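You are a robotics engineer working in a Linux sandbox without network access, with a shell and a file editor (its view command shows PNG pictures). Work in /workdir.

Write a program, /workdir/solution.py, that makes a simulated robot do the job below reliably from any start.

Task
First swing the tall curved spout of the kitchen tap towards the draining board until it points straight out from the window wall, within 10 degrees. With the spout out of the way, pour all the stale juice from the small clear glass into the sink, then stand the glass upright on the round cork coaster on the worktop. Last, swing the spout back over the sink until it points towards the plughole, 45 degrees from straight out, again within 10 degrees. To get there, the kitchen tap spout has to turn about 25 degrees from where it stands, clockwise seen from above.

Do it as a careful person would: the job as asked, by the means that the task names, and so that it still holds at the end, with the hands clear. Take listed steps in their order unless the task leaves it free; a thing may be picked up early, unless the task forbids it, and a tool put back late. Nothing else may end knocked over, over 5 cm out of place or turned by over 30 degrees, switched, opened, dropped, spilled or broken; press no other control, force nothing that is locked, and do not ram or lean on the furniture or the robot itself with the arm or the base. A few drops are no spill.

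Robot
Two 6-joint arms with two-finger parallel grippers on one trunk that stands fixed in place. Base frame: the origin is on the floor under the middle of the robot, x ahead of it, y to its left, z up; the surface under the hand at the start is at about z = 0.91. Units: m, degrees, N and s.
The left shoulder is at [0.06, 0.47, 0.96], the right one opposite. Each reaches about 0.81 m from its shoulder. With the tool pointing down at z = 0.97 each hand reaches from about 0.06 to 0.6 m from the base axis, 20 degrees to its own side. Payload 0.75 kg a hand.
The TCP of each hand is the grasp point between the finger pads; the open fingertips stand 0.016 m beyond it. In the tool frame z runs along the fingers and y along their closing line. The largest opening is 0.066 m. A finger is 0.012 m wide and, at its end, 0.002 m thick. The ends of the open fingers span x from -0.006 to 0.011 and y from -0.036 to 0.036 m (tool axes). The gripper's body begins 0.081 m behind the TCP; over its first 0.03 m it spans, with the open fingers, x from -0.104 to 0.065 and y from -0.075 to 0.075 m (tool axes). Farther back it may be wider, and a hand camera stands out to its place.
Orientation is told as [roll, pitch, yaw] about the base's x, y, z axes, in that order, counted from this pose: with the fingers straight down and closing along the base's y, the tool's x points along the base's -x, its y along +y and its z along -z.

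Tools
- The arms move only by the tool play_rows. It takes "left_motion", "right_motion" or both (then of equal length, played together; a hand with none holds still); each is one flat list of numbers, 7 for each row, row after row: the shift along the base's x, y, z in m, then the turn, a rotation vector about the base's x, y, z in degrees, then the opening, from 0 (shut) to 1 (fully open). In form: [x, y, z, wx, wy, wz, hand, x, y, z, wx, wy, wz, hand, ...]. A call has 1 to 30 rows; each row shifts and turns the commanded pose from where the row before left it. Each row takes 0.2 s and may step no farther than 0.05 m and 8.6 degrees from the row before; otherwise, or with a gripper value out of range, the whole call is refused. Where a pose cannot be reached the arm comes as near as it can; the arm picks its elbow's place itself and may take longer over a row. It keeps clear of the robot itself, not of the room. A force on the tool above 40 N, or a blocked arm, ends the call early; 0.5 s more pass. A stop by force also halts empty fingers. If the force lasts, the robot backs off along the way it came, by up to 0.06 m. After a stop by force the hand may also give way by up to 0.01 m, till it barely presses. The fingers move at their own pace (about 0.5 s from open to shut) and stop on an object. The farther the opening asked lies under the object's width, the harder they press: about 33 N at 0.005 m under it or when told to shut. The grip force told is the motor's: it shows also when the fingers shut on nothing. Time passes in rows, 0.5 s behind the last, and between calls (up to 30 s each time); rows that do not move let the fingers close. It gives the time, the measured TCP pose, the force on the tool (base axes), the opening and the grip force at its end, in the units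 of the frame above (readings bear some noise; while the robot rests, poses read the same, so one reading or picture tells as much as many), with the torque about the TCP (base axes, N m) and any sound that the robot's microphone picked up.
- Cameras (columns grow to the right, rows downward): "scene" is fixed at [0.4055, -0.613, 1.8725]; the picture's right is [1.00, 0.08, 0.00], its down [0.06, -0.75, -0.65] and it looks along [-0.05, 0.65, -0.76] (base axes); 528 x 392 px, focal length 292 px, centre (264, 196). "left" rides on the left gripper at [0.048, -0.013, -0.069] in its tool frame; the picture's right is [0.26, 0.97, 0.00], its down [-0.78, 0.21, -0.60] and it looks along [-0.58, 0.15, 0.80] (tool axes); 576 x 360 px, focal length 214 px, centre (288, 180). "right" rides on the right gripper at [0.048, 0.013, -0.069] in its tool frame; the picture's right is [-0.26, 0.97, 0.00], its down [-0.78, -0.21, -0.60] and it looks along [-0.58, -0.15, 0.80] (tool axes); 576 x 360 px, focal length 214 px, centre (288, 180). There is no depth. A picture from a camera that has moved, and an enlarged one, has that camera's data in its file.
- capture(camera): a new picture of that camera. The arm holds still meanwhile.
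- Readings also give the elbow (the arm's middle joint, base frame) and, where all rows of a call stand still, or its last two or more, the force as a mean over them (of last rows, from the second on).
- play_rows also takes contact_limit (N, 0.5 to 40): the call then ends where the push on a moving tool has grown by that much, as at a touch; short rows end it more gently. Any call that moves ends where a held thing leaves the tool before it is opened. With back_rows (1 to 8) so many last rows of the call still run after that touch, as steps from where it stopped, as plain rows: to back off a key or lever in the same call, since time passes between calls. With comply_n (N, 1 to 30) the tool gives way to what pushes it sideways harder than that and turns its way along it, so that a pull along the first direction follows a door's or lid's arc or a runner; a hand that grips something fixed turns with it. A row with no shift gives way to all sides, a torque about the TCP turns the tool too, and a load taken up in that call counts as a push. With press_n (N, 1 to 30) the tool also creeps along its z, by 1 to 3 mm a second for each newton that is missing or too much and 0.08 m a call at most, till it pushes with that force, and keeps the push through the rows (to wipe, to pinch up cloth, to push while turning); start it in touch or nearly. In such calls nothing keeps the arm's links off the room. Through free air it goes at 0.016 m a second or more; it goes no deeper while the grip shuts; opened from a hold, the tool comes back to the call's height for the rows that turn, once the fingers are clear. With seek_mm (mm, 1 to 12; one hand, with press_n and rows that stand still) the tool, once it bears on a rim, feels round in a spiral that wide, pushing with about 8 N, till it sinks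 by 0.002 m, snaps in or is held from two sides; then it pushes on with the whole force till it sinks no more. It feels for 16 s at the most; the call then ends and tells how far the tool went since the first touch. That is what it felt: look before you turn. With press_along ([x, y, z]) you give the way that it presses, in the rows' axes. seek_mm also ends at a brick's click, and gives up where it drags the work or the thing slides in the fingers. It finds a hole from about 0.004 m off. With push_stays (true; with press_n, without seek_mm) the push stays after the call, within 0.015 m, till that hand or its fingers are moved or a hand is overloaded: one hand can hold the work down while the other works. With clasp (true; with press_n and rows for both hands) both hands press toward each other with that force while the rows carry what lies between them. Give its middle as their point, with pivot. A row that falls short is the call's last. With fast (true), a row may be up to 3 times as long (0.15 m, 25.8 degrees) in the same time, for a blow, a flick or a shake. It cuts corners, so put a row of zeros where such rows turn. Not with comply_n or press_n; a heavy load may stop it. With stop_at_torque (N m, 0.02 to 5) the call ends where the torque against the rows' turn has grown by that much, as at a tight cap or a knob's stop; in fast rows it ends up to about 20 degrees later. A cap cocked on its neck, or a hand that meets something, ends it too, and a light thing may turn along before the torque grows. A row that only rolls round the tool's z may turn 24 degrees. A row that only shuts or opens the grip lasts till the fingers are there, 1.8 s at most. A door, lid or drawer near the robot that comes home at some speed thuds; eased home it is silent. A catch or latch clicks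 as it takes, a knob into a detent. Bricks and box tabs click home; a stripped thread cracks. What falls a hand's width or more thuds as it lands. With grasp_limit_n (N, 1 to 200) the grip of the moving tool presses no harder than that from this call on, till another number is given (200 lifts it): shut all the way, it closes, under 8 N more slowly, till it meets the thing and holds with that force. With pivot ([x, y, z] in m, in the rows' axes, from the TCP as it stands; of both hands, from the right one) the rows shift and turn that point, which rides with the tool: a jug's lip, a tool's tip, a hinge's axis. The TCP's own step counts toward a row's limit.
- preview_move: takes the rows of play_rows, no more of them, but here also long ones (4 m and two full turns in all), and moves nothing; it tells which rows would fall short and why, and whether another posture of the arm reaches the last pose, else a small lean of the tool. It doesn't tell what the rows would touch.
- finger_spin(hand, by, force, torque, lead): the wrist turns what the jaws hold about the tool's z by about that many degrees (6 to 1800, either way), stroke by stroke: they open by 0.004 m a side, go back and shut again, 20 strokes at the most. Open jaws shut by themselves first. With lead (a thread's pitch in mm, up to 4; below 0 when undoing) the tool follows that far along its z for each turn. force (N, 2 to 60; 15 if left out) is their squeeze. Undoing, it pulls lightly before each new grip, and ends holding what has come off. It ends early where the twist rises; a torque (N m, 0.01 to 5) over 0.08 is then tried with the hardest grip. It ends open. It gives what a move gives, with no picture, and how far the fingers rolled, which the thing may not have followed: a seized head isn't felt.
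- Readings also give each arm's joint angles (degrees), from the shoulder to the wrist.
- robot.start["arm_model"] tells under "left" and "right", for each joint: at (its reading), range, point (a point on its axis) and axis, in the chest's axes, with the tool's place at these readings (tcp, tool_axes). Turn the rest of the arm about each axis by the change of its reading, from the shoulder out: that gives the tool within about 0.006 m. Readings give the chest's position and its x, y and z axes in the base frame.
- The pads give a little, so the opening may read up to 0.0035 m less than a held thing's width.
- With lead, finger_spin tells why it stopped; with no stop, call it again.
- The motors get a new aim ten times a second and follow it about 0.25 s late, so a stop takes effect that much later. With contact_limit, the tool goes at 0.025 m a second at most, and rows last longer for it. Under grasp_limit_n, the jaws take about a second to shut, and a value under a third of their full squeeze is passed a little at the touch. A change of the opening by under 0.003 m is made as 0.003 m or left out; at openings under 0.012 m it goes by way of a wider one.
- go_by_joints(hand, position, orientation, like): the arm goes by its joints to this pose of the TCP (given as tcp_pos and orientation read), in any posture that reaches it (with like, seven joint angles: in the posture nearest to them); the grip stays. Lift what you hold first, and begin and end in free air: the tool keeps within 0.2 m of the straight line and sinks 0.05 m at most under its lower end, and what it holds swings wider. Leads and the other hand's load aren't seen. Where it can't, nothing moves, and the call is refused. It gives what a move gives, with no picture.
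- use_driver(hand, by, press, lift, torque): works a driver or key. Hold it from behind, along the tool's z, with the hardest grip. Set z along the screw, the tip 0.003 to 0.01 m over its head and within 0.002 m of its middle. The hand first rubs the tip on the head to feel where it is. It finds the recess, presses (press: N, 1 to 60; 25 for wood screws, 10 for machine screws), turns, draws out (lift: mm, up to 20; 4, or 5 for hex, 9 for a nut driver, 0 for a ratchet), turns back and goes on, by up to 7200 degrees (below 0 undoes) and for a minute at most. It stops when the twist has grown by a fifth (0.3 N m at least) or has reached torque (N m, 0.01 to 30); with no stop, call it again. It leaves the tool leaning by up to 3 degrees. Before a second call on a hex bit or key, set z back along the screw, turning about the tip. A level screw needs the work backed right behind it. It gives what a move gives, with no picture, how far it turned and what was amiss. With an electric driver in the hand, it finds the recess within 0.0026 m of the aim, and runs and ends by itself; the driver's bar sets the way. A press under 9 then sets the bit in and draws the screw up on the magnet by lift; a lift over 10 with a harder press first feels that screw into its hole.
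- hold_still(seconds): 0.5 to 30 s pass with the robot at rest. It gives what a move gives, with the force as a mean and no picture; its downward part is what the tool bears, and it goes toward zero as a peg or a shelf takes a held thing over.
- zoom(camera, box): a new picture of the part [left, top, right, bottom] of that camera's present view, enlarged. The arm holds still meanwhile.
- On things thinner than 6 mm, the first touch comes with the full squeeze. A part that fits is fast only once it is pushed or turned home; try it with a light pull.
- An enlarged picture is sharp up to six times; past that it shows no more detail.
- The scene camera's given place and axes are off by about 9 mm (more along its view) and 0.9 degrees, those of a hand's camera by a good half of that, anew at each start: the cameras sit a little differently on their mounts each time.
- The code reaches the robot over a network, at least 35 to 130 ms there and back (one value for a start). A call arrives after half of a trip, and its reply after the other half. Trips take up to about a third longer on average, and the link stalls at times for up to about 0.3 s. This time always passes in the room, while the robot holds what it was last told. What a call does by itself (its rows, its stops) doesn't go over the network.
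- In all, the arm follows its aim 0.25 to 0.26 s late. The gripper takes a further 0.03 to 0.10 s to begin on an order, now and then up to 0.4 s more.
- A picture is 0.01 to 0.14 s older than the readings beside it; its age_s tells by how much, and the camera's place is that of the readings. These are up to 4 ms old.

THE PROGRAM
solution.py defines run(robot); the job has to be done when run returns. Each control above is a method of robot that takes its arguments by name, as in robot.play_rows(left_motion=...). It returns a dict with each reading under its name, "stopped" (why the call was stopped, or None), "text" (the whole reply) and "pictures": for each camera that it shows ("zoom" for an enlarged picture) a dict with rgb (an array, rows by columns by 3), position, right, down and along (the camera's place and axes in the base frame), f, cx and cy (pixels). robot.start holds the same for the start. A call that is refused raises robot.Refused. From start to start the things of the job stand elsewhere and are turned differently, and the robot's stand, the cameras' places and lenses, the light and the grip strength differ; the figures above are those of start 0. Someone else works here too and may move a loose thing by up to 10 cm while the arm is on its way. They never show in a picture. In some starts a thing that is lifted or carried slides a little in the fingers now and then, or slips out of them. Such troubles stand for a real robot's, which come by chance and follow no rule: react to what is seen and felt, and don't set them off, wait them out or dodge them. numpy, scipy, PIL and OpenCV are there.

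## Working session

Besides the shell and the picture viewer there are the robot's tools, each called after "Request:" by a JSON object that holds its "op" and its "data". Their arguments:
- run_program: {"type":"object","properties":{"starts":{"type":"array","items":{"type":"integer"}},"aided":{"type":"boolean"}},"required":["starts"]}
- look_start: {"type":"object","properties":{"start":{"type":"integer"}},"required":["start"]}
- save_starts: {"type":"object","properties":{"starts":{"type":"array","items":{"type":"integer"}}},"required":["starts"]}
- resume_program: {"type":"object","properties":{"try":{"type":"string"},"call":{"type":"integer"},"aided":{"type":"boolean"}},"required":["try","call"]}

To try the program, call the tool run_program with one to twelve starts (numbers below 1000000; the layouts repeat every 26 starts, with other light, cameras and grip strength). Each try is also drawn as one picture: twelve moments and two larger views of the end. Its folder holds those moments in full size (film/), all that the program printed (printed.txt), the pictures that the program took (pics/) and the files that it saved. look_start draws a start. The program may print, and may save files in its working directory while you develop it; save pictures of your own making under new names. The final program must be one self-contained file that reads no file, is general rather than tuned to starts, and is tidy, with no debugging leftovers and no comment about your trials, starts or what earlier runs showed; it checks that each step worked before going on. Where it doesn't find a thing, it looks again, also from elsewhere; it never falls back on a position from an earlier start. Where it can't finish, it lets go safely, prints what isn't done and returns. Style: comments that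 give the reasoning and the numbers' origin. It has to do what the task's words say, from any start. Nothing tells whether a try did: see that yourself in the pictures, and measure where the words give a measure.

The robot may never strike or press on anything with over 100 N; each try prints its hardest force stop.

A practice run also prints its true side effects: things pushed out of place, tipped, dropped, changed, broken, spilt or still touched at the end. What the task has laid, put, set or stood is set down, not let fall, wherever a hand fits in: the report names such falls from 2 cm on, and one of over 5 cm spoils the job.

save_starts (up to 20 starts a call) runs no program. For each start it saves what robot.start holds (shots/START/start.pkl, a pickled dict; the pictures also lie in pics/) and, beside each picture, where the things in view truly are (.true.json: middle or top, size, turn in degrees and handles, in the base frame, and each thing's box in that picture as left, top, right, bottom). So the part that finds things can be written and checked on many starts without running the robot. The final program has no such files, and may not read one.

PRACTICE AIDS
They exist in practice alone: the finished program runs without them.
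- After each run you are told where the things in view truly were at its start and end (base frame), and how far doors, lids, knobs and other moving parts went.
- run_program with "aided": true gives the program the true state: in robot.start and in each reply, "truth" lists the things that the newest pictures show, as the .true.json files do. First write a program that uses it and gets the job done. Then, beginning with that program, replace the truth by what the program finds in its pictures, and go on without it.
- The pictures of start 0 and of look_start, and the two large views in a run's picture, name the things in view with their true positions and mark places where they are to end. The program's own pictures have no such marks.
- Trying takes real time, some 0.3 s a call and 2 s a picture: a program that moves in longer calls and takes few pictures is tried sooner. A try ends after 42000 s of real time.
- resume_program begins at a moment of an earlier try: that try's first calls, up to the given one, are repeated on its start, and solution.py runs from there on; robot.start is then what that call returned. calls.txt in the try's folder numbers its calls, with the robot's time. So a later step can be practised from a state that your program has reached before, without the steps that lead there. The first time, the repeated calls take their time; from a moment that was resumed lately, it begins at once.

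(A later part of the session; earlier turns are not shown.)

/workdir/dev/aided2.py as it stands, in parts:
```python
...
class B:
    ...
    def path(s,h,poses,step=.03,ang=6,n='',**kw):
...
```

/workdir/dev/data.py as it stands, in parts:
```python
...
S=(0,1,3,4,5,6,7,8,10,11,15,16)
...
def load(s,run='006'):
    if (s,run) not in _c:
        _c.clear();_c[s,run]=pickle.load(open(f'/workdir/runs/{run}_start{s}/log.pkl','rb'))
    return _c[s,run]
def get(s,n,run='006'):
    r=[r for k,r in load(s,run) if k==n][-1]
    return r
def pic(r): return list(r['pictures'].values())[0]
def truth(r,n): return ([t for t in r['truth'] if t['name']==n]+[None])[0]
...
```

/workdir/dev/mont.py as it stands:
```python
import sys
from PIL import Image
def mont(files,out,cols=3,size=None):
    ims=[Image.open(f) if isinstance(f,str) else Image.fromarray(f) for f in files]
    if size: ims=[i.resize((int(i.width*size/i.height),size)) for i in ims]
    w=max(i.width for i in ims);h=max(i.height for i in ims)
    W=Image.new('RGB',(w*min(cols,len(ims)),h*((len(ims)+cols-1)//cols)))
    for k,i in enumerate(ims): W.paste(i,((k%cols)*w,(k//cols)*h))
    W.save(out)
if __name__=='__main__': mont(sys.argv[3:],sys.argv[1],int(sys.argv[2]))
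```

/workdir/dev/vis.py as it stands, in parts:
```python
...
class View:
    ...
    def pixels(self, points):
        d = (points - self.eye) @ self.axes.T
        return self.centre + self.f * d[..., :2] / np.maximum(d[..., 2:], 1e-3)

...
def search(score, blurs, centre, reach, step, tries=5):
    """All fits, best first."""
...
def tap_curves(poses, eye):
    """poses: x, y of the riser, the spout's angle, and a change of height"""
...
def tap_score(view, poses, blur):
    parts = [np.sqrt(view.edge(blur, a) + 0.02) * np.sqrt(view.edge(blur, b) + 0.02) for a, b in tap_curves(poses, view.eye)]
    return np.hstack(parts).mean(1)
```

```bash
cd /workdir && ls . dev runs && cat dev/vis.py
```

```text
.:
dev
pics
runs
shots
solution.py
start0
tab.py

dev:
aided1.py
aided2.py
data.py
kin.py
mont.py
show.py
t1.py
t2.py
t3.py
vis.py

runs:
002_start1
004_start2
005_start2
006_start0
006_start1
006_start10
006_start11
006_start15
006_start16
006_start3
006_start4
006_start5
006_start6
006_start7
006_start8
import itertools
import cv2
import numpy as np
from scipy.spatial.transform import Rotation

UP = np.array([0.0, 0.0, 1.0])
WORKTOP = 0.91
DECK = WORKTOP + 0.007
BASIN = (0.30, 0.43)
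DECK_FRONT, DECK_BACK, DECK_END = -0.195, 0.255, -0.262
TAP_FROM_BASIN = (0.212, 0.247)
TAP_REACH = 0.21
TAP_BEND_Z = 1.295
TAP_TIP_Z = 1.17
TAP_FOOT_Z = 1.01
TAP_HEAD_Z = 1.26
PIPE_R, HEAD_R = 0.012, 0.0135
COASTER_R, COASTER_H = 0.045, 0.006
GLASS_H, RIM_R, FOOT_R = 0.075, 0.030, 0.0255
FLOOR_H = 0.007
WALL = 0.002


def heading(degrees):
    a = np.radians(degrees)
    return np.stack([np.cos(a), np.sin(a), np.zeros_like(a)], -1)


def unit(v):
    return v / (np.linalg.norm(v, axis=-1, keepdims=True) + 1e-12)


def line(a, b, n):
    """n points from a to b, for each of many pairs."""
    return a[..., None, :] + (b - a)[..., None, :] * np.linspace(0, 1, n)[:, None]


def at_level(xy, z):
    return np.concatenate([xy, np.broadcast_to(z, xy.shape[:-1])[..., None]], -1)


class View:
    def __init__(self, picture):
        self.rgb = np.asarray(picture["rgb"], np.float32)
        self.eye = np.array(picture["position"], float)
        self.axes = np.array([picture["right"], picture["down"], picture["along"]], float)
        self.f = float(picture["f"])
        self.centre = np.array([picture["cx"], picture["cy"]], float)
        self.size = np.array(self.rgb.shape[1::-1])
        self._maps = {}

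    def pixels(self, points):
        d = (points - self.eye) @ self.axes.T
        return self.centre + self.f * d[..., :2] / np.maximum(d[..., 2:], 1e-3)

    def rays(self, pixels):
        return at_level((np.asarray(pixels) - self.centre) / self.f, 1.0) @ self.axes

    def on_level(self, pixels, z):
        d = self.rays(pixels)
        return self.eye + d * (z - self.eye[2]) / d[..., 2:]

    def scale(self, point):
        """Pixels to the metre at this point."""
        return self.f / max((point - self.eye) @ self.axes[2], 0.02)

    def shows(self, pixels, margin=2):
        return ((pixels > margin) & (pixels < self.size - margin)).all(-1)

    def channel(self, name):
        if name not in self._maps:
            r, g, b = cv2.split(cv2.GaussianBlur(self.rgb, (0, 0), 0.7))
            if name == "shade":
                image = np.log(self.rgb + 25)
            elif name == "warm":
                image = np.clip((r - b) / (r + 15), 0, 0.4)
            elif name == "juice":
                image = (np.minimum(r, g / 0.55) - b) / (r + 10) - 3 * np.maximum(g / (r + 10) - 0.76, 0)
                image = np.clip(image, 0.45, 1)
            self._maps[name] = image
        return self._maps[name]

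    @staticmethod
    def _read(image, pixels):
        flat = np.clip(pixels.reshape(-1, 2) - 0.5, -9, 9999).astype(np.float32)
        padded = np.zeros((-(-len(flat) // 1024) * 1024, 2), np.float32)
        padded[:len(flat)] = flat
        values = cv2.remap(image, padded.reshape(-1, 1024, 2), None, cv2.INTER_LINEAR)
        return values.reshape(len(padded), -1)[:len(flat)].reshape(*pixels.shape[:-1], -1)

    def values(self, name, points):
        return self._read(self.channel(name), self.pixels(points))

    def steps(self, name, blur, curve):
        if (name, blur) not in self._maps:
            soft = cv2.GaussianBlur(self.channel(name), (0, 0), blur)
            gain = np.sqrt(2 * np.pi) * np.hypot(blur, 0.7) / 8
            self._maps[name, blur] = [cv2.Sobel(soft, cv2.CV_32F, dx, 1 - dx) * gain for dx in (1, 0)]
        pixels = self.pixels(curve)
        middle = (pixels[..., 1:, :] + pixels[..., :-1, :]) / 2
        way = unit(np.diff(pixels, axis=-2)).astype(np.float32)
        gx, gy = (self._read(m, middle) for m in self._maps[name, blur])
        return gx * way[..., 1:] - gy * way[..., :1], gx * way[..., :1] + gy * way[..., 1:], self.shows(middle)

    def edge(self, blur, curve, half=0.12):
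        across, along, seen = self.steps("shade", blur, curve)
        clear = np.maximum(np.sqrt((across ** 2).mean(-1)) - 1.5 * np.sqrt((along ** 2).mean(-1)), 0)
        return seen * clear / (clear + half)

    def border(self, name, blur, curve, half):
        across, along, seen = self.steps(name, blur, curve)
        clear = np.maximum(across[..., 0] - np.abs(along[..., 0]), 0)
        return seen * clear / (clear + half)


def grid(centre, reach, step):
    axes = [c + s * np.arange(-round(r / s), round(r / s) + 1) for c, r, s in zip(centre, reach, step)]
    return np.stack(np.meshgrid(*axes, indexing="ij"), -1).reshape(-1, len(axes))


def climb(score, start, step, halvings=3):
    moves = np.array(list(itertools.product((0, -1, 1), repeat=len(start))))
    moves = moves[np.abs(moves).sum(1) <= 3]
    best, step = np.array(start, float), np.array(step, float)
    for _ in range(60):
        scores = score(best + moves * step)
        k = int(np.argmax(scores))
        best = best + moves[k] * step
        if k == 0:
            if halvings == 0:
                break
            halvings, step = halvings - 1, step / 2
    return best, float(scores[k])


def search(score, blurs, centre, reach, step, tries=5):
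    """All fits, best first."""
    step = np.array(step, float)
    poses = grid(centre, reach, step)
    scores = np.concatenate([score(part, blurs[0]) for part in np.array_split(poses, len(poses) // 3000 + 1)])
    fits = []
    for _ in range(tries):
        pose = poses[np.argmax(scores)]
        scores[(np.abs(poses - pose) < 2.5 * step).all(1)] = -np.inf
        for blur in blurs:
            pose, value = climb(lambda p: score(p, blur), pose, step / 2 * blur / blurs[0], 2)
        fits.append((pose, value))
        if not np.isfinite(scores).any():
            break
    return sorted(fits, key=lambda fit: -fit[1])


def sink_curves(poses):
    middle, ahead, left = at_level(poses[:, :2], DECK), heading(poses[:, 2]), heading(poses[:, 2] + 90)
    def point(x, y):
        return middle + x * ahead + y * left
    x, y = BASIN[0] / 2, BASIN[1] / 2
    corner = 0.025
    outline = [line(point(DECK_FRONT, 0.5), point(DECK_FRONT, DECK_END), 31),
               line(point(DECK_FRONT, DECK_END), point(DECK_BACK, DECK_END), 25)]
    rim = [line(point(s * x, corner - y), point(s * x, y - corner), 15) for s in (1, -1)]
    rim += [line(point(corner - x, s * y), point(x - corner, s * y), 11) for s in (1, -1)]
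    return outline, rim


def find_sink(view):
    def score(poses, blur):
        outline, rim = sink_curves(poses)
        wood = [view.border("warm", blur, c[:, ::-1], 0.08).mean(1) for c in outline]
        return (2 * np.sqrt(wood[0] * wood[1]) + np.hstack([view.edge(blur, c) for c in rim]).mean(1)) / 3
    return search(score, (2.5, 1.2), (0.57, 0.0, 0), (0.2, 0.4, 15), (0.015, 0.015, 3))


def tap_curves(poses, eye):
    """poses: x, y of the riser, the spout's angle, and a change of height"""
    lift = poses[:, 3] if poses.shape[1] > 3 else 0
    out = -heading(poses[:, 2])
    riser = at_level(poses[:, :2], lift)
    spout = riser + TAP_REACH * out
    turn = np.radians(np.linspace(0, 180, 21))[:, None]
    bend = ((riser + spout) / 2 + TAP_BEND_Z * UP)[:, None] + TAP_REACH / 2 * (np.sin(turn) * UP - np.cos(turn) * out[:, None])
    parts = [(line(riser + TAP_FOOT_Z * UP, riser + TAP_BEND_Z * UP, 17), PIPE_R), (bend, PIPE_R),
             (line(spout + TAP_HEAD_Z * UP, spout + TAP_TIP_Z * UP, 13), HEAD_R)]
    sides = []
    for axis, radius in parts:
        side = radius * unit(np.cross(np.gradient(axis, axis=1), axis - eye))
        sides.append((axis + side, axis - side))
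    return sides


def tap_score(view, poses, blur):
    parts = [np.sqrt(view.edge(blur, a) + 0.02) * np.sqrt(view.edge(blur, b) + 0.02) for a, b in tap_curves(poses, view.eye)]
    return np.hstack(parts).mean(1)
```

```bash
cd /workdir && cat dev/aided2.py && cat dev/data.py dev/kin.py dev/show.py
```

```text
import numpy as np, pickle
from scipy.spatial.transform import Rotation as Rot
R0=np.diag([-1.,1,-1])
UP=np.array([0,0,1.])
def proj(p,X):
    d=np.asarray(X)-p['position']; return np.array([p['cx']+p['f']*d@p['right']/(d@p['along']),p['cy']+p['f']*d@p['down']/(d@p['along'])])
def tool(az,el):
    az,el=np.radians([az,el]); z=np.array([np.cos(az)*np.cos(el),np.sin(az)*np.cos(el),-np.sin(el)]); y=np.array([-np.sin(az),np.cos(az),0]); return np.c_[np.cross(y,z),y,z]
def hd(az): return np.array([np.cos(np.radians(az)),np.sin(np.radians(az)),0])
def rot(a,d): return Rot.from_rotvec(np.asarray(a)*np.radians(d)).as_matrix()
class B:
    def __init__(s,robot):
        s.robot=robot;s.r=robot.start;s.log=[('start',robot.start)];s.o={'left':1,'right':1};s.T={};s.upd(robot.start)
    def upd(s,r):
        for t in r.get('truth',[]): s.T[t['name']]=t
    def pose(s,h): return np.array(s.r[h+'_tcp_pos']), Rot.from_euler('xyz',s.r[h+'_orientation'],degrees=True).as_matrix()@R0
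    def cap(s,c,n=''):
        r=s.robot.capture(camera=c);s.upd(r);s.log.append((n,dict(r,state={k:v for k,v in s.r.items() if k not in('pictures','truth','text')})));return r['pictures'][c]
    def zoom(s,c,box,n=''):
        r=s.robot.zoom(camera=c,box=[int(b) for b in box]);s.upd(r);s.log.append((n,dict(r,state={k:v for k,v in s.r.items() if k not in('pictures','truth','text')})));return r['pictures']['zoom']
    def zs(s,X,w,n=''):
        p=s.robot.start['pictures']['scene'];u=proj(p,X);w=w*p['f']/np.linalg.norm(X-p['position'])
        return s.zoom('scene',[max(0,u[0]-w*1.35),max(0,u[1]-w),min(528,u[0]+w*1.35),min(392,u[1]+w)],n)
    def path(s,h,poses,step=.03,ang=6,n='',**kw):
        p0,Ra=s.pose(h);rows=[]
        for p,R in poses:
            d=p-p0; w=np.degrees(Rot.from_matrix(R@Ra.T).as_rotvec())
            k=int(max(np.linalg.norm(d)/step,np.linalg.norm(w)/ang))+1
            rows+=[list(d/k)+list(w/k)+[s.o[h]]]*k;p0,Ra=p,R
        for i in range(0,len(rows),30):
            s.r=r=s.robot.play_rows(**{h+'_motion':[float(x) for row in rows[i:i+30] for x in row]},**kw);s.upd(r)
            if r['stopped']: break
        p1,R1=s.pose(h); print(f"{r['t']:.1f}",n,h,'err',np.round((p1-p)*1000,1),np.round(np.degrees(Rot.from_matrix(R1@R.T).as_rotvec()),1),r['stopped'],r[h+'_force'],r[h+'_opening'],r[h+'_grasp_force'],r[h+'_joint angles'],[k for k in r if 'sound' in k and r[k]] or '')
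    def go(s,h,p,R,it=1,**kw):
        for k in range(it): s.path(h,[(p,R)],**kw)
    def grip(s,h,o,**kw):
        s.o[h]=o;s.r=r=s.robot.play_rows(**{h+'_motion':[0,0,0,0,0,0,o]*3},**kw);print('grip',h,r[h+'_opening'],r[h+'_grasp_force'],r['stopped'],r[h+'_force'])
def run(robot):
    b=B(robot)
    try: job(b)
    finally: pickle.dump(b.log,open('log.pkl','wb'))

def job(b):
    T=b.T
    def G(n): 
        t=b.T['small glass'];p,R=b.pose('right');print('   glass',n,t['centre'],'tilt',t['tilt'],'foot',t['foot_top_z'][0],'in tool',np.round((np.array(t['centre'])-p)@R*1000,1),'coaster',b.T['coaster']['centre'][:2])
    b.zs(np.array([.69,.31,1.17]),.27,'z_tap');b.zs(np.array([.58,.08,.88]),.3,'z_sink');b.zs(np.array(T['small glass']['centre']),.07,'z_glass');b.zs(np.array(T['coaster']['centre']),.08,'z_coaster')
    b.zoom('right',[150,50,410,212],'zf_open');b.zoom('left',[166,50,426,212],'zf_left')
    piv=np.array(b.T['kitchen tap spout']['pivot']);piv[2]=1.235
    def sp(a): return piv-.21*hd(a)
    def swing(a0,a1,az0,az1,n):
        R=tool(az0,0);p=sp(a0)
        b.go('left',p-R[:,2]*.15-UP*.0,tool(az0,25),2);b.cap('left',n+'far')
        b.go('left',p-R[:,2]*.07,R,2);b.cap('left',n+'pre');b.go('left',p,R,2,step=.02);b.cap('left',n+'at')
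        b.grip('left',0,grasp_limit_n=10);b.cap('left',n+'grip');print('  spout',b.T['kitchen tap spout']['now'])
        k=int(abs(a1-a0)/2.5)+1
        b.path('left',[(sp(a),tool(z,0)) for a,z in zip(np.linspace(a0,a1,k)[1:],np.linspace(az0,az1,k)[1:])],n='swing')
        b.cap('left',n+'swung');p,R=b.pose('left');print('  spout',b.T['kitchen tap spout']['now'],'in tool',np.round((sp(b.T['kitchen tap spout']['now'])-p)@R*1000,1))
        b.grip('left',1);b.go('left',p-R[:,2]*.1,R);b.cap('left',n+'off')
        b.go('left',np.array([.3,.47,1.2]),tool(0,45));b.zs(np.array([.69,.31,1.17]),.27,n+'z_tap');print('  spout',b.T['kitchen tap spout']['now'])
    swing(25,4,-3,-20,'t1')
    b.cap('scene','s1');G('s1')
    EL=42
    for tries in range(3):
        g=np.array(b.T['small glass']['centre']);g[2]=.95
        az=np.degrees(np.arctan2(g[1]+.47,g[0]-.06));R=tool(az,EL);a=hd(az)
        b.go('right',g-a*.09+UP*.09,R,2);b.cap('right','g1');G('g1')
        if np.linalg.norm(np.array(b.T['small glass']['centre'])[:2]-g[:2])>.003: continue
        b.go('right',g-a*.08+UP*.015,R,2);b.cap('right','g2');G('g2')
        if np.linalg.norm(np.array(b.T['small glass']['centre'])[:2]-g[:2])<.003: break
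    b.go('right',g-a*.045+UP*.003,R,2);b.cap('right','g3');G('g3')
    b.go('right',g,R,2,step=.012);b.cap('right','g4');G('g4')
    b.grip('right',0,grasp_limit_n=200);b.cap('right','g5');G('g5')
    if b.r['right_opening']<.04: return
    b.go('right',g+UP*.03,R,2,step=.01);b.cap('right','g6');G('g6')
    k=np.array(b.T['kitchen sink']['top']);lip=np.array([k[0]-.03,k[1]-.085,1.015])
    az=np.degrees(np.arctan2(lip[1]+.47,lip[0]-.06))
    def pp(th):
        Q=rot(hd(az+18),th);z=Q@tool(az,EL)[:,2];Q=rot(UP,.7*(az-np.degrees(np.arctan2(z[1],z[0]))))@Q
        return lip+UP*.015*max(0,th-90)/30-Q@(hd(az-72)*.03+UP*.035),Q@tool(az,EL)
    b.path('right',[(np.array([g[0],g[1],.995]),R),(pp(0)[0]+UP*.015,pp(0)[1])],step=.02);b.cap('right','p0');G('p0')
    if b.r['right_opening']<.04: return
    t0=0
    for t1 in (40,80,120):
        b.path('right',[pp(t) for t in np.arange(t0+5,t1+1,5)],ang=3.5,n=f'pour{t1}');t0=t1
        b.cap('right',f'p{t1}');G(f'p{t1}')
    b.robot.hold_still(seconds=2)
    b.path('right',[pp(t) for t in np.arange(115,19,-5)]+[(pp(0)[0]+UP*.03,pp(0)[1])],n='back')
    b.cap('right','e0');G('e0');b.cap('scene','s2')
    if b.r['right_opening']<.04: return
    c=np.array(b.T['coaster']['centre']);c[2]=.956
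    az=np.degrees(np.arctan2(c[1]+.47,c[0]-.06));R=tool(az,EL)
    b.go('right',c+UP*.05-hd(az)*.07,R,2);b.cap('right','c0');G('c0')
    c=np.array(b.T['coaster']['centre']);c[2]=.956
    b.go('right',c+UP*.025,R,2);b.cap('right','c1');G('c1')
    b.go('right',c-UP*.03,R,step=.004,contact_limit=6);b.cap('right','c2');G('c2')
    b.grip('right',1);b.cap('right','c3')
    p,R=b.pose('right');b.go('right',p-hd(az)*.06+UP*.03,R,step=.015);b.cap('right','c4');b.go('right',p-hd(az)*.07+UP*.1,R);b.cap('right','c5')
    b.go('right',np.array([.3,-.5,1.18]),tool(0,70));b.zs(c,.08,'end');G('end')
    swing(b.T['kitchen tap spout']['now'],45,-20,0,'t2')
import pickle,glob,numpy as np,sys
from scipy.spatial.transform import Rotation as Rot
sys.path.insert(0,'/workdir/dev')
from mont import mont
R0=np.diag([-1.,1,-1])
S=(0,1,3,4,5,6,7,8,10,11,15,16)
_c={}
def load(s,run='006'):
    if (s,run) not in _c:
        _c.clear();_c[s,run]=pickle.load(open(f'/workdir/runs/{run}_start{s}/log.pkl','rb'))
    return _c[s,run]
def get(s,n,run='006'):
    r=[r for k,r in load(s,run) if k==n][-1]
    return r
def pic(r): return list(r['pictures'].values())[0]
def truth(r,n): return ([t for t in r['truth'] if t['name']==n]+[None])[0]
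def pose(r,h):
    st=r.get('state',r);return np.array(st[h+'_tcp_pos']),Rot.from_euler('xyz',st[h+'_orientation'],degrees=True).as_matrix()@R0
def proj(p,X):
    d=np.asarray(X)-p['position'];z=d@p['along'];return np.stack([p['cx']+p['f']*(d@p['right'])/z,p['cy']+p['f']*(d@p['down'])/z],-1)
import numpy as np, pickle
from scipy.spatial.transform import Rotation as Rot
from scipy.optimize import least_squares
AM=pickle.load(open('/workdir/shots/0/start.pkl','rb'))['arm_model']
CH=np.array([0,0,.96])
IDX=[0,1,3,4,5,6]
def fk(h,q,pts=False):
    m=AM[h];R=np.eye(3);t=np.zeros(3);P=[]
    for k,i in enumerate(IDX):
        a=np.array(m['axis'][i]);p=np.array(m['point'][i])
        P.append(R@p+t+CH)
        Ri=Rot.from_rotvec(a/np.linalg.norm(a)*np.radians(q[k]-m['at'][i])).as_matrix()
        t=t+R@(p-Ri@p);R=R@Ri
    out=(R@np.array(m['tcp'])+t+CH,R@np.array(m['tool_axes']).T)
    return out+(P,) if pts else out
def ik(h,p,R,q0):
    lim=np.array([AM[h]['range'][i] for i in IDX])
    def f(q):
        a,b=fk(h,q);return np.r_[(a-p)*1000,Rot.from_matrix(b@R.T).as_rotvec()*200,(q-q0)*.002]
    s=least_squares(f,np.clip(q0,lim[:,0]+.1,lim[:,1]-.1),bounds=(lim[:,0],lim[:,1]));return s.x,np.abs(s.fun[:6]).max()
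def tool(az,el):
    az,el=np.radians([az,el]); z=np.array([np.cos(az)*np.cos(el),np.sin(az)*np.cos(el),-np.sin(el)]); y=np.array([-np.sin(az),np.cos(az),0]); return np.c_[np.cross(y,z),y,z]
import sys,pickle
sys.path.insert(0,'/workdir/dev')
from mont import mont
L=pickle.load(open(sys.argv[1]+'/log.pkl','rb'))
ims=[]
for n in sys.argv[3:]:
    for k,r in L:
        if k==n: ims+= [p['rgb'] for p in r['pictures'].values()]
mont(ims,'/workdir/pics/a.png',int(sys.argv[2]))
```

```bash
cd /workdir && cat dev/mont.py && python -c "
import sys;sys.path.insert(0,'dev')
from data import *
mont([pic(get(s,'z_tap'))['rgb'] for s in S],'pics/a.png',4)
print(get(0,'t1pre')['truth'])
import json
print(pickle.load(open('shots/0/start.pkl','rb'))['arm_model'])
"
```

```text
import sys
from PIL import Image
def mont(files,out,cols=3,size=None):
    ims=[Image.open(f) if isinstance(f,str) else Image.fromarray(f) for f in files]
    if size: ims=[i.resize((int(i.width*size/i.height),size)) for i in ims]
    w=max(i.width for i in ims);h=max(i.height for i in ims)
    W=Image.new('RGB',(w*min(cols,len(ims)),h*((len(ims)+cols-1)//cols)))
    for k,i in enumerate(ims): W.paste(i,((k%cols)*w,(k//cols)*h))
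    W.save(out)
if __name__=='__main__': mont(sys.argv[3:],sys.argv[1],int(sys.argv[2]))
[{'name': 'kitchen tap spout', 'centre': [0.696, 0.309, 1.279], 'handles': [[0.582, 0.256, 1.28]], 'moves': 'turns', 'axis': [0.0, 0.0, 1.0], 'pivot': [0.772, 0.345, 1.007], 'now': 25.0, 'shut_open': [0.0, 60.0]}, {'name': 'small glass', 'centre': [0.359, -0.223, 0.948], 'size': [0.06, 0.06, 0.075], 'yaw': 163.0, 'tilt': 0, 'foot_top_z': [0.91, 0.985]}, {'name': 'kitchen sink', 'top': [0.56, 0.098, 0.748], 'size': [0.4, 0.27], 'yaw': -90.0}, {'name': 'coaster', 'centre': [0.503, -0.347, 0.913], 'size': [0.09, 0.09, 0.006], 'yaw': -178.0, 'tilt': 0, 'foot_top_z': [0.91, 0.916]}, {'name': 'kitchen tap lever', 'centre': [0.772, 0.285, 0.986], 'handles': [[0.772, 0.28, 1.052]], 'moves': 'turns', 'axis': [0.0, -1.0, 0.0], 'pivot': [0.772, 0.299, 0.967], 'now': 0.0, 'shut_open': [0.0, 40.0]}, {'name': 'dish cloth', 'centre': [0.667, 0.489, 0.932], 'corners': [[0.791, 0.415, 0.924], [0.75, 0.56, 0.943], [0.585, 0.553, 0.931], [0.623, 0.407, 0.927]], 'top_z': 0.96, 'own_corners': [[0.576, 0.519, 0.918], [0.657, 0.452, 0.918], [0.791, 0.464, 0.918], [0.705, 0.522, 0.957]], 'lies_open': 0.28}, {'name': 'sink plug', 'centre': [0.767, 0.15, 0.932], 'size': [0.08, 0.08, 0.031], 'yaw': -90.0, 'tilt': 0, 'foot_top_z': [0.917, 0.948]}, {'name': 'cutlery top drawer', 'centre': [0.476, -0.458, 0.779], 'handles': [[0.248, -0.458, 0.802]], 'moves': 'slides', 'axis': [-1.0, 0.0, 0.0], 'now': 0.0, 'shut_open': [0.0, 0.42]}]
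{'left': {'at': [0.11, -19.3, 0.0, 90.76, -0.05, 108.93, 0.16], 'range': [[-175.0, 175.0], [-104.0, 70.0], [0.0, 0.0], [2.0, 178.0], [-175.0, 175.0], [-105.0, 126.0], [-175.0, 175.0]], 'point': [[0.06, 0.47, -0.0481], [0.06, 0.47, 0.0], [0.06, 0.47, 0.0], [0.017, 0.4701, 0.3028], [0.2066, 0.4697, 0.3664], [0.3014, 0.4695, 0.3982], [0.3007, 0.4696, 0.2935]], 'axis': [[0.0, 0.0, -1.0], [0.0019, 1.0, 0.0], [0.0, 0.0, 0.0], [0.0019, 1.0, 0.0], [-0.9481, 0.0018, -0.3181], [0.0017, 1.0, 0.0009], [0.0067, -0.0009, 1.0]], 'slides': [False, False, False, False, False, False, False], 'tcp': [0.3002, 0.4697, 0.1985], 'tool_axes': [[-1.0, -0.002, 0.0059], [-0.002, 1.0, 0.0009], [-0.0059, 0.0009, -1.0]]}, 'right': {'at': [0.0, -19.29, 0.0, 90.72, 0.12, 108.93, -0.07], 'range': [[-175.0, 175.0], [-104.0, 70.0], [0.0, 0.0], [2.0, 178.0], [-175.0, 175.0], [-105.0, 126.0], [-175.0, 175.0]], 'point': [[0.06, -0.47, -0.048], [0.06, -0.47, 0.0], [0.06, -0.47, 0.0], [0.0171, -0.47, 0.3028], [0.2067, -0.47, 0.3665], [0.3015, -0.47, 0.3984], [0.3008, -0.4698, 0.2936]], 'axis': [[0.0, 0.0, 1.0], [-0.0001, 1.0, 0.0], [0.0, 0.0, 0.0], [-0.0001, 1.0, 0.0], [0.9479, 0.0001, 0.3184], [-0.0007, 1.0, 0.0019], [-0.0063, 0.0019, -1.0]], 'slides': [False, False, False, False, False, False, False], 'tcp': [0.3003, -0.4696, 0.1986], 'tool_axes': [[-1.0, -0.0012, 0.0055], [-0.0012, 1.0, 0.0019], [-0.0055, 0.0019, -1.0]]}}
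```

View /workdir/pics/a.png

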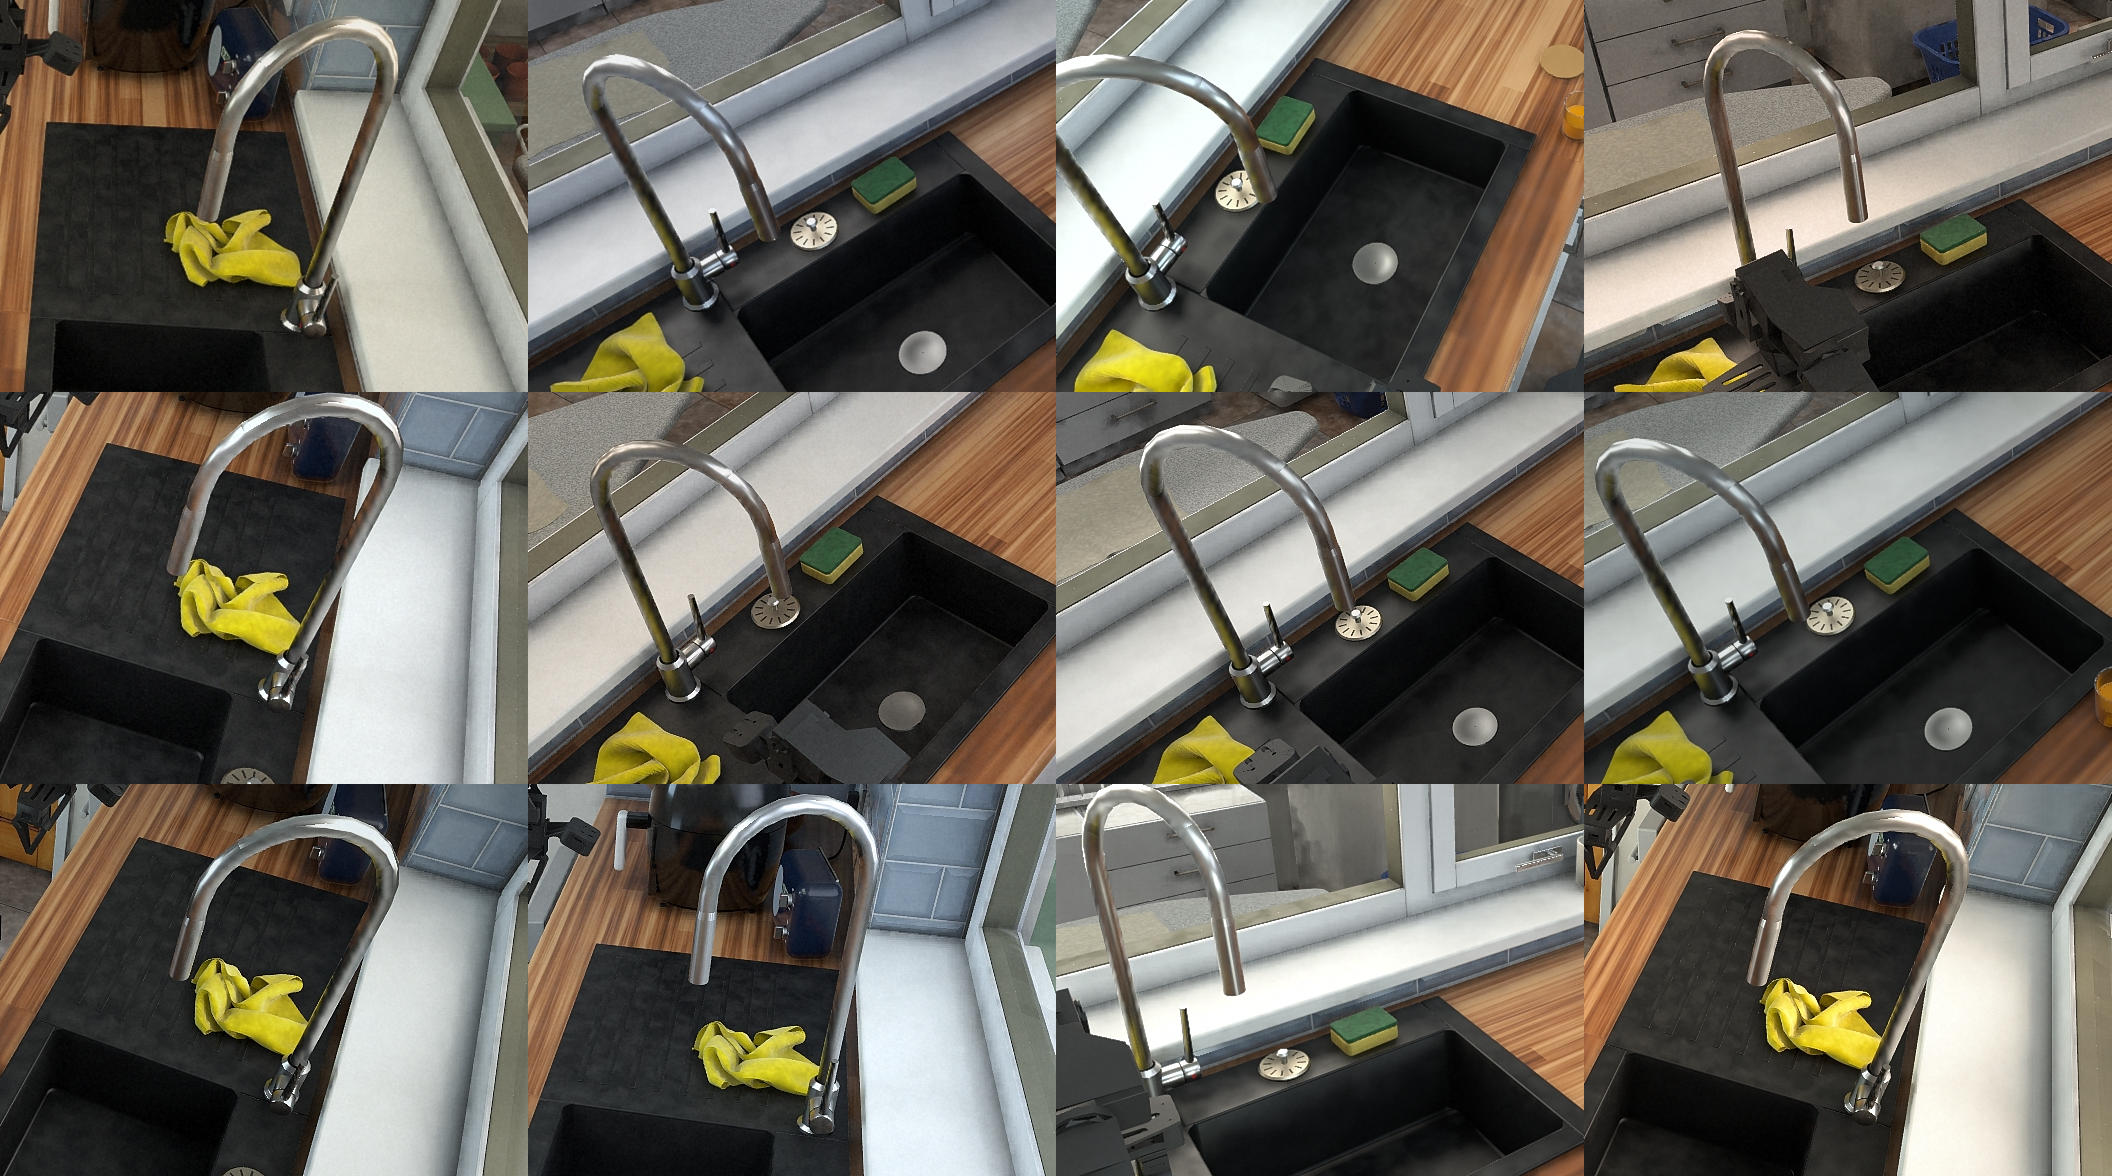

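```bash
cd /workdir && python -c "
import sys;sys.path.insert(0,'dev')
from data import *
ims=[]
for s in (0,1,3):
    ims+=[get(s,'start')['pictures']['left']['rgb']]+[pic(get(s,n))['rgb'] for n in ('t1far','t1pre','t1at')]
mont(ims,'pics/a.png',4)
for s in S:
    print(s,[truth(get(s,n),'kitchen tap spout')['now'] for n in ('z_tap','t1z_tap','t2z_tap')], truth(get(s,'z_tap'),'kitchen tap spout')['pivot'])
"
```

```text
0 [25.0, 12.4, 14.1] [0.772, 0.345, 1.007]
1 [25.0, 7.6, 8.6] [0.772, 0.345, 1.007]
3 [25.0, 9.6, 23.4] [0.772, 0.345, 1.007]
4 [25.0, 7.2, 7.3] [0.772, 0.345, 1.007]
5 [25.0, 9.7, 44.8] [0.772, 0.345, 1.007]
6 [25.0, 9.6, 9.2] [0.772, 0.345, 1.007]
7 [25.0, 9.0, 11.4] [0.772, 0.345, 1.007]
8 [25.0, 7.4, 17.9] [0.772, 0.345, 1.007]
10 [25.0, 6.7, 4.5] [0.772, 0.345, 1.007]
11 [25.0, 12.3, 53.6] [0.772, 0.345, 1.007]
15 [25.0, 11.4, 32.8] [0.772, 0.345, 1.007]
16 [25.0, 6.1, 6.1] [0.772, 0.345, 1.007]
```

View /workdir/pics/a.png

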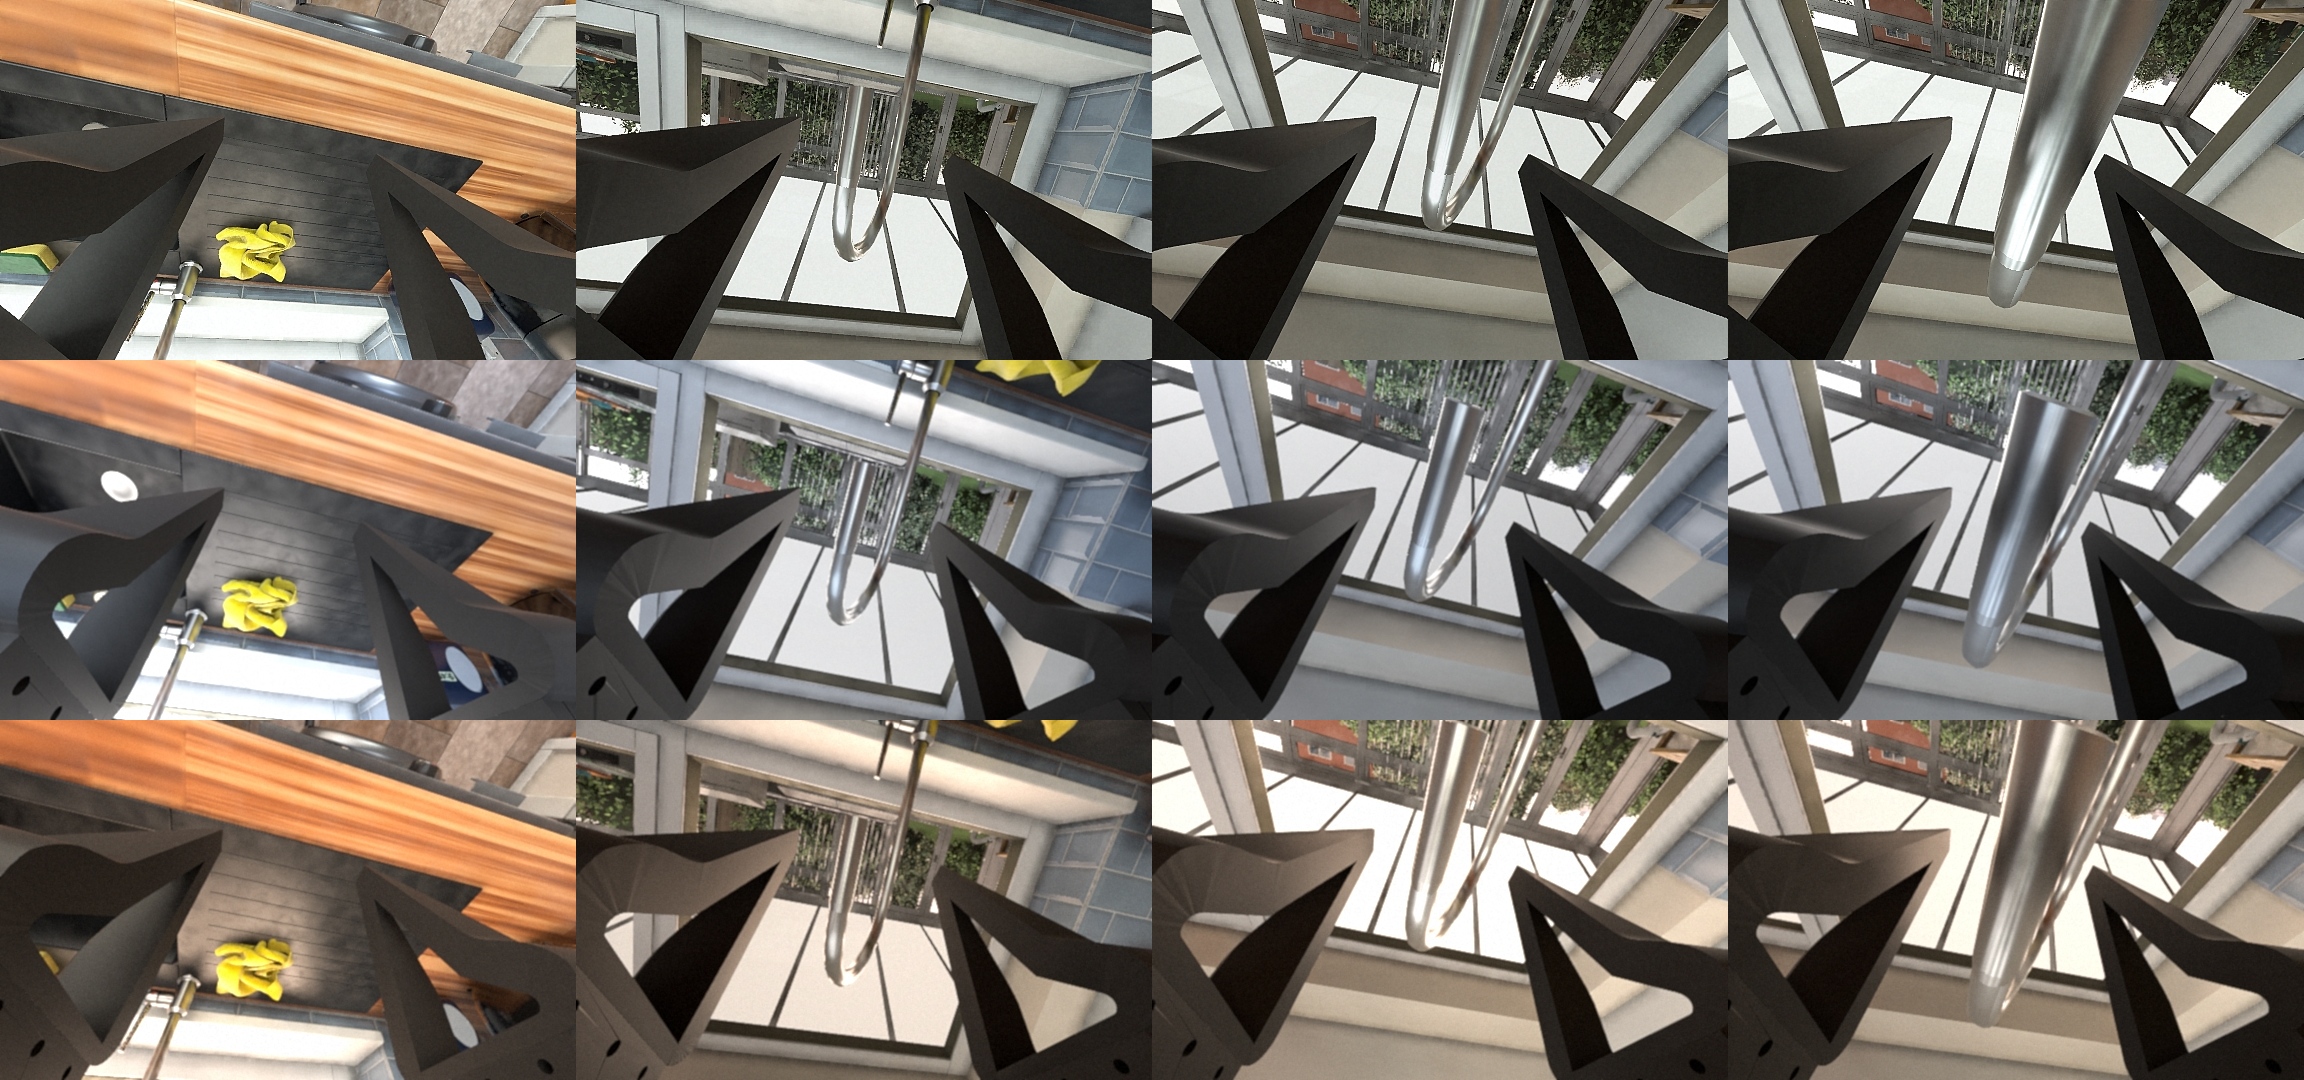

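```bash
cd /workdir && cat > dev/t4.py <<'EOF'
import sys,time;sys.path.insert(0,'dev')
from data import *
import vis
from vis import *
def draw(v,curves,col=(255,0,255),im=None,k=1):
    if im is None: im=cv2.resize(v.rgb.astype(np.uint8),None,fx=k,fy=k,interpolation=cv2.INTER_CUBIC)
    for c in curves:
        p=v.pixels(c.reshape(-1,3))*k
        for q in p: cv2.circle(im,(int(q[0]),int(q[1])),1,col,-1)
    return im
if __name__=='__main__':
    ims=[]
    for s in S[:6]:
        v=View(pic(get(s,'z_tap')));t=time.time()
        f=search(lambda p,b:tap_score(v,p,b),(3,1.5,0.9),(.772,.345,25,0),(.05,.05,15,0),(.008,.008,5,.008))
        print(s,np.round(f[0][0],3),round(f[0][1],3),round(f[1][1],3),time.time()-t)
        ims.append(draw(v,[c for ab in tap_curves(f[0][0][None],v.eye) for c in ab],k=1.5))
    mont(ims,'pics/a.png',3)
EOF
python dev/t4.py
```

```text
0 [ 8.0800e-01  3.5900e-01  2.2875e+01 -5.0000e-03] 0.761 0.753 0.2649197578430176
1 [ 0.781  0.344 26.312 -0.029] 0.56 0.56 0.3291299343109131
3 [ 7.8500e-01  3.4100e-01  2.6562e+01 -1.0000e-03] 0.46 0.46 0.24367046356201172
4 [ 7.82e-01  3.45e-01  2.65e+01 -9.00e-03] 0.625 0.566 0.1852569580078125
5 [7.7100e-01 3.7200e-01 2.3062e+01 1.0000e-02] 0.68 0.647 0.2433767318725586
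6 [ 7.8600e-01  3.2600e-01  2.5812e+01 -1.8000e-02] 0.468 0.396 0.2450406551361084
```

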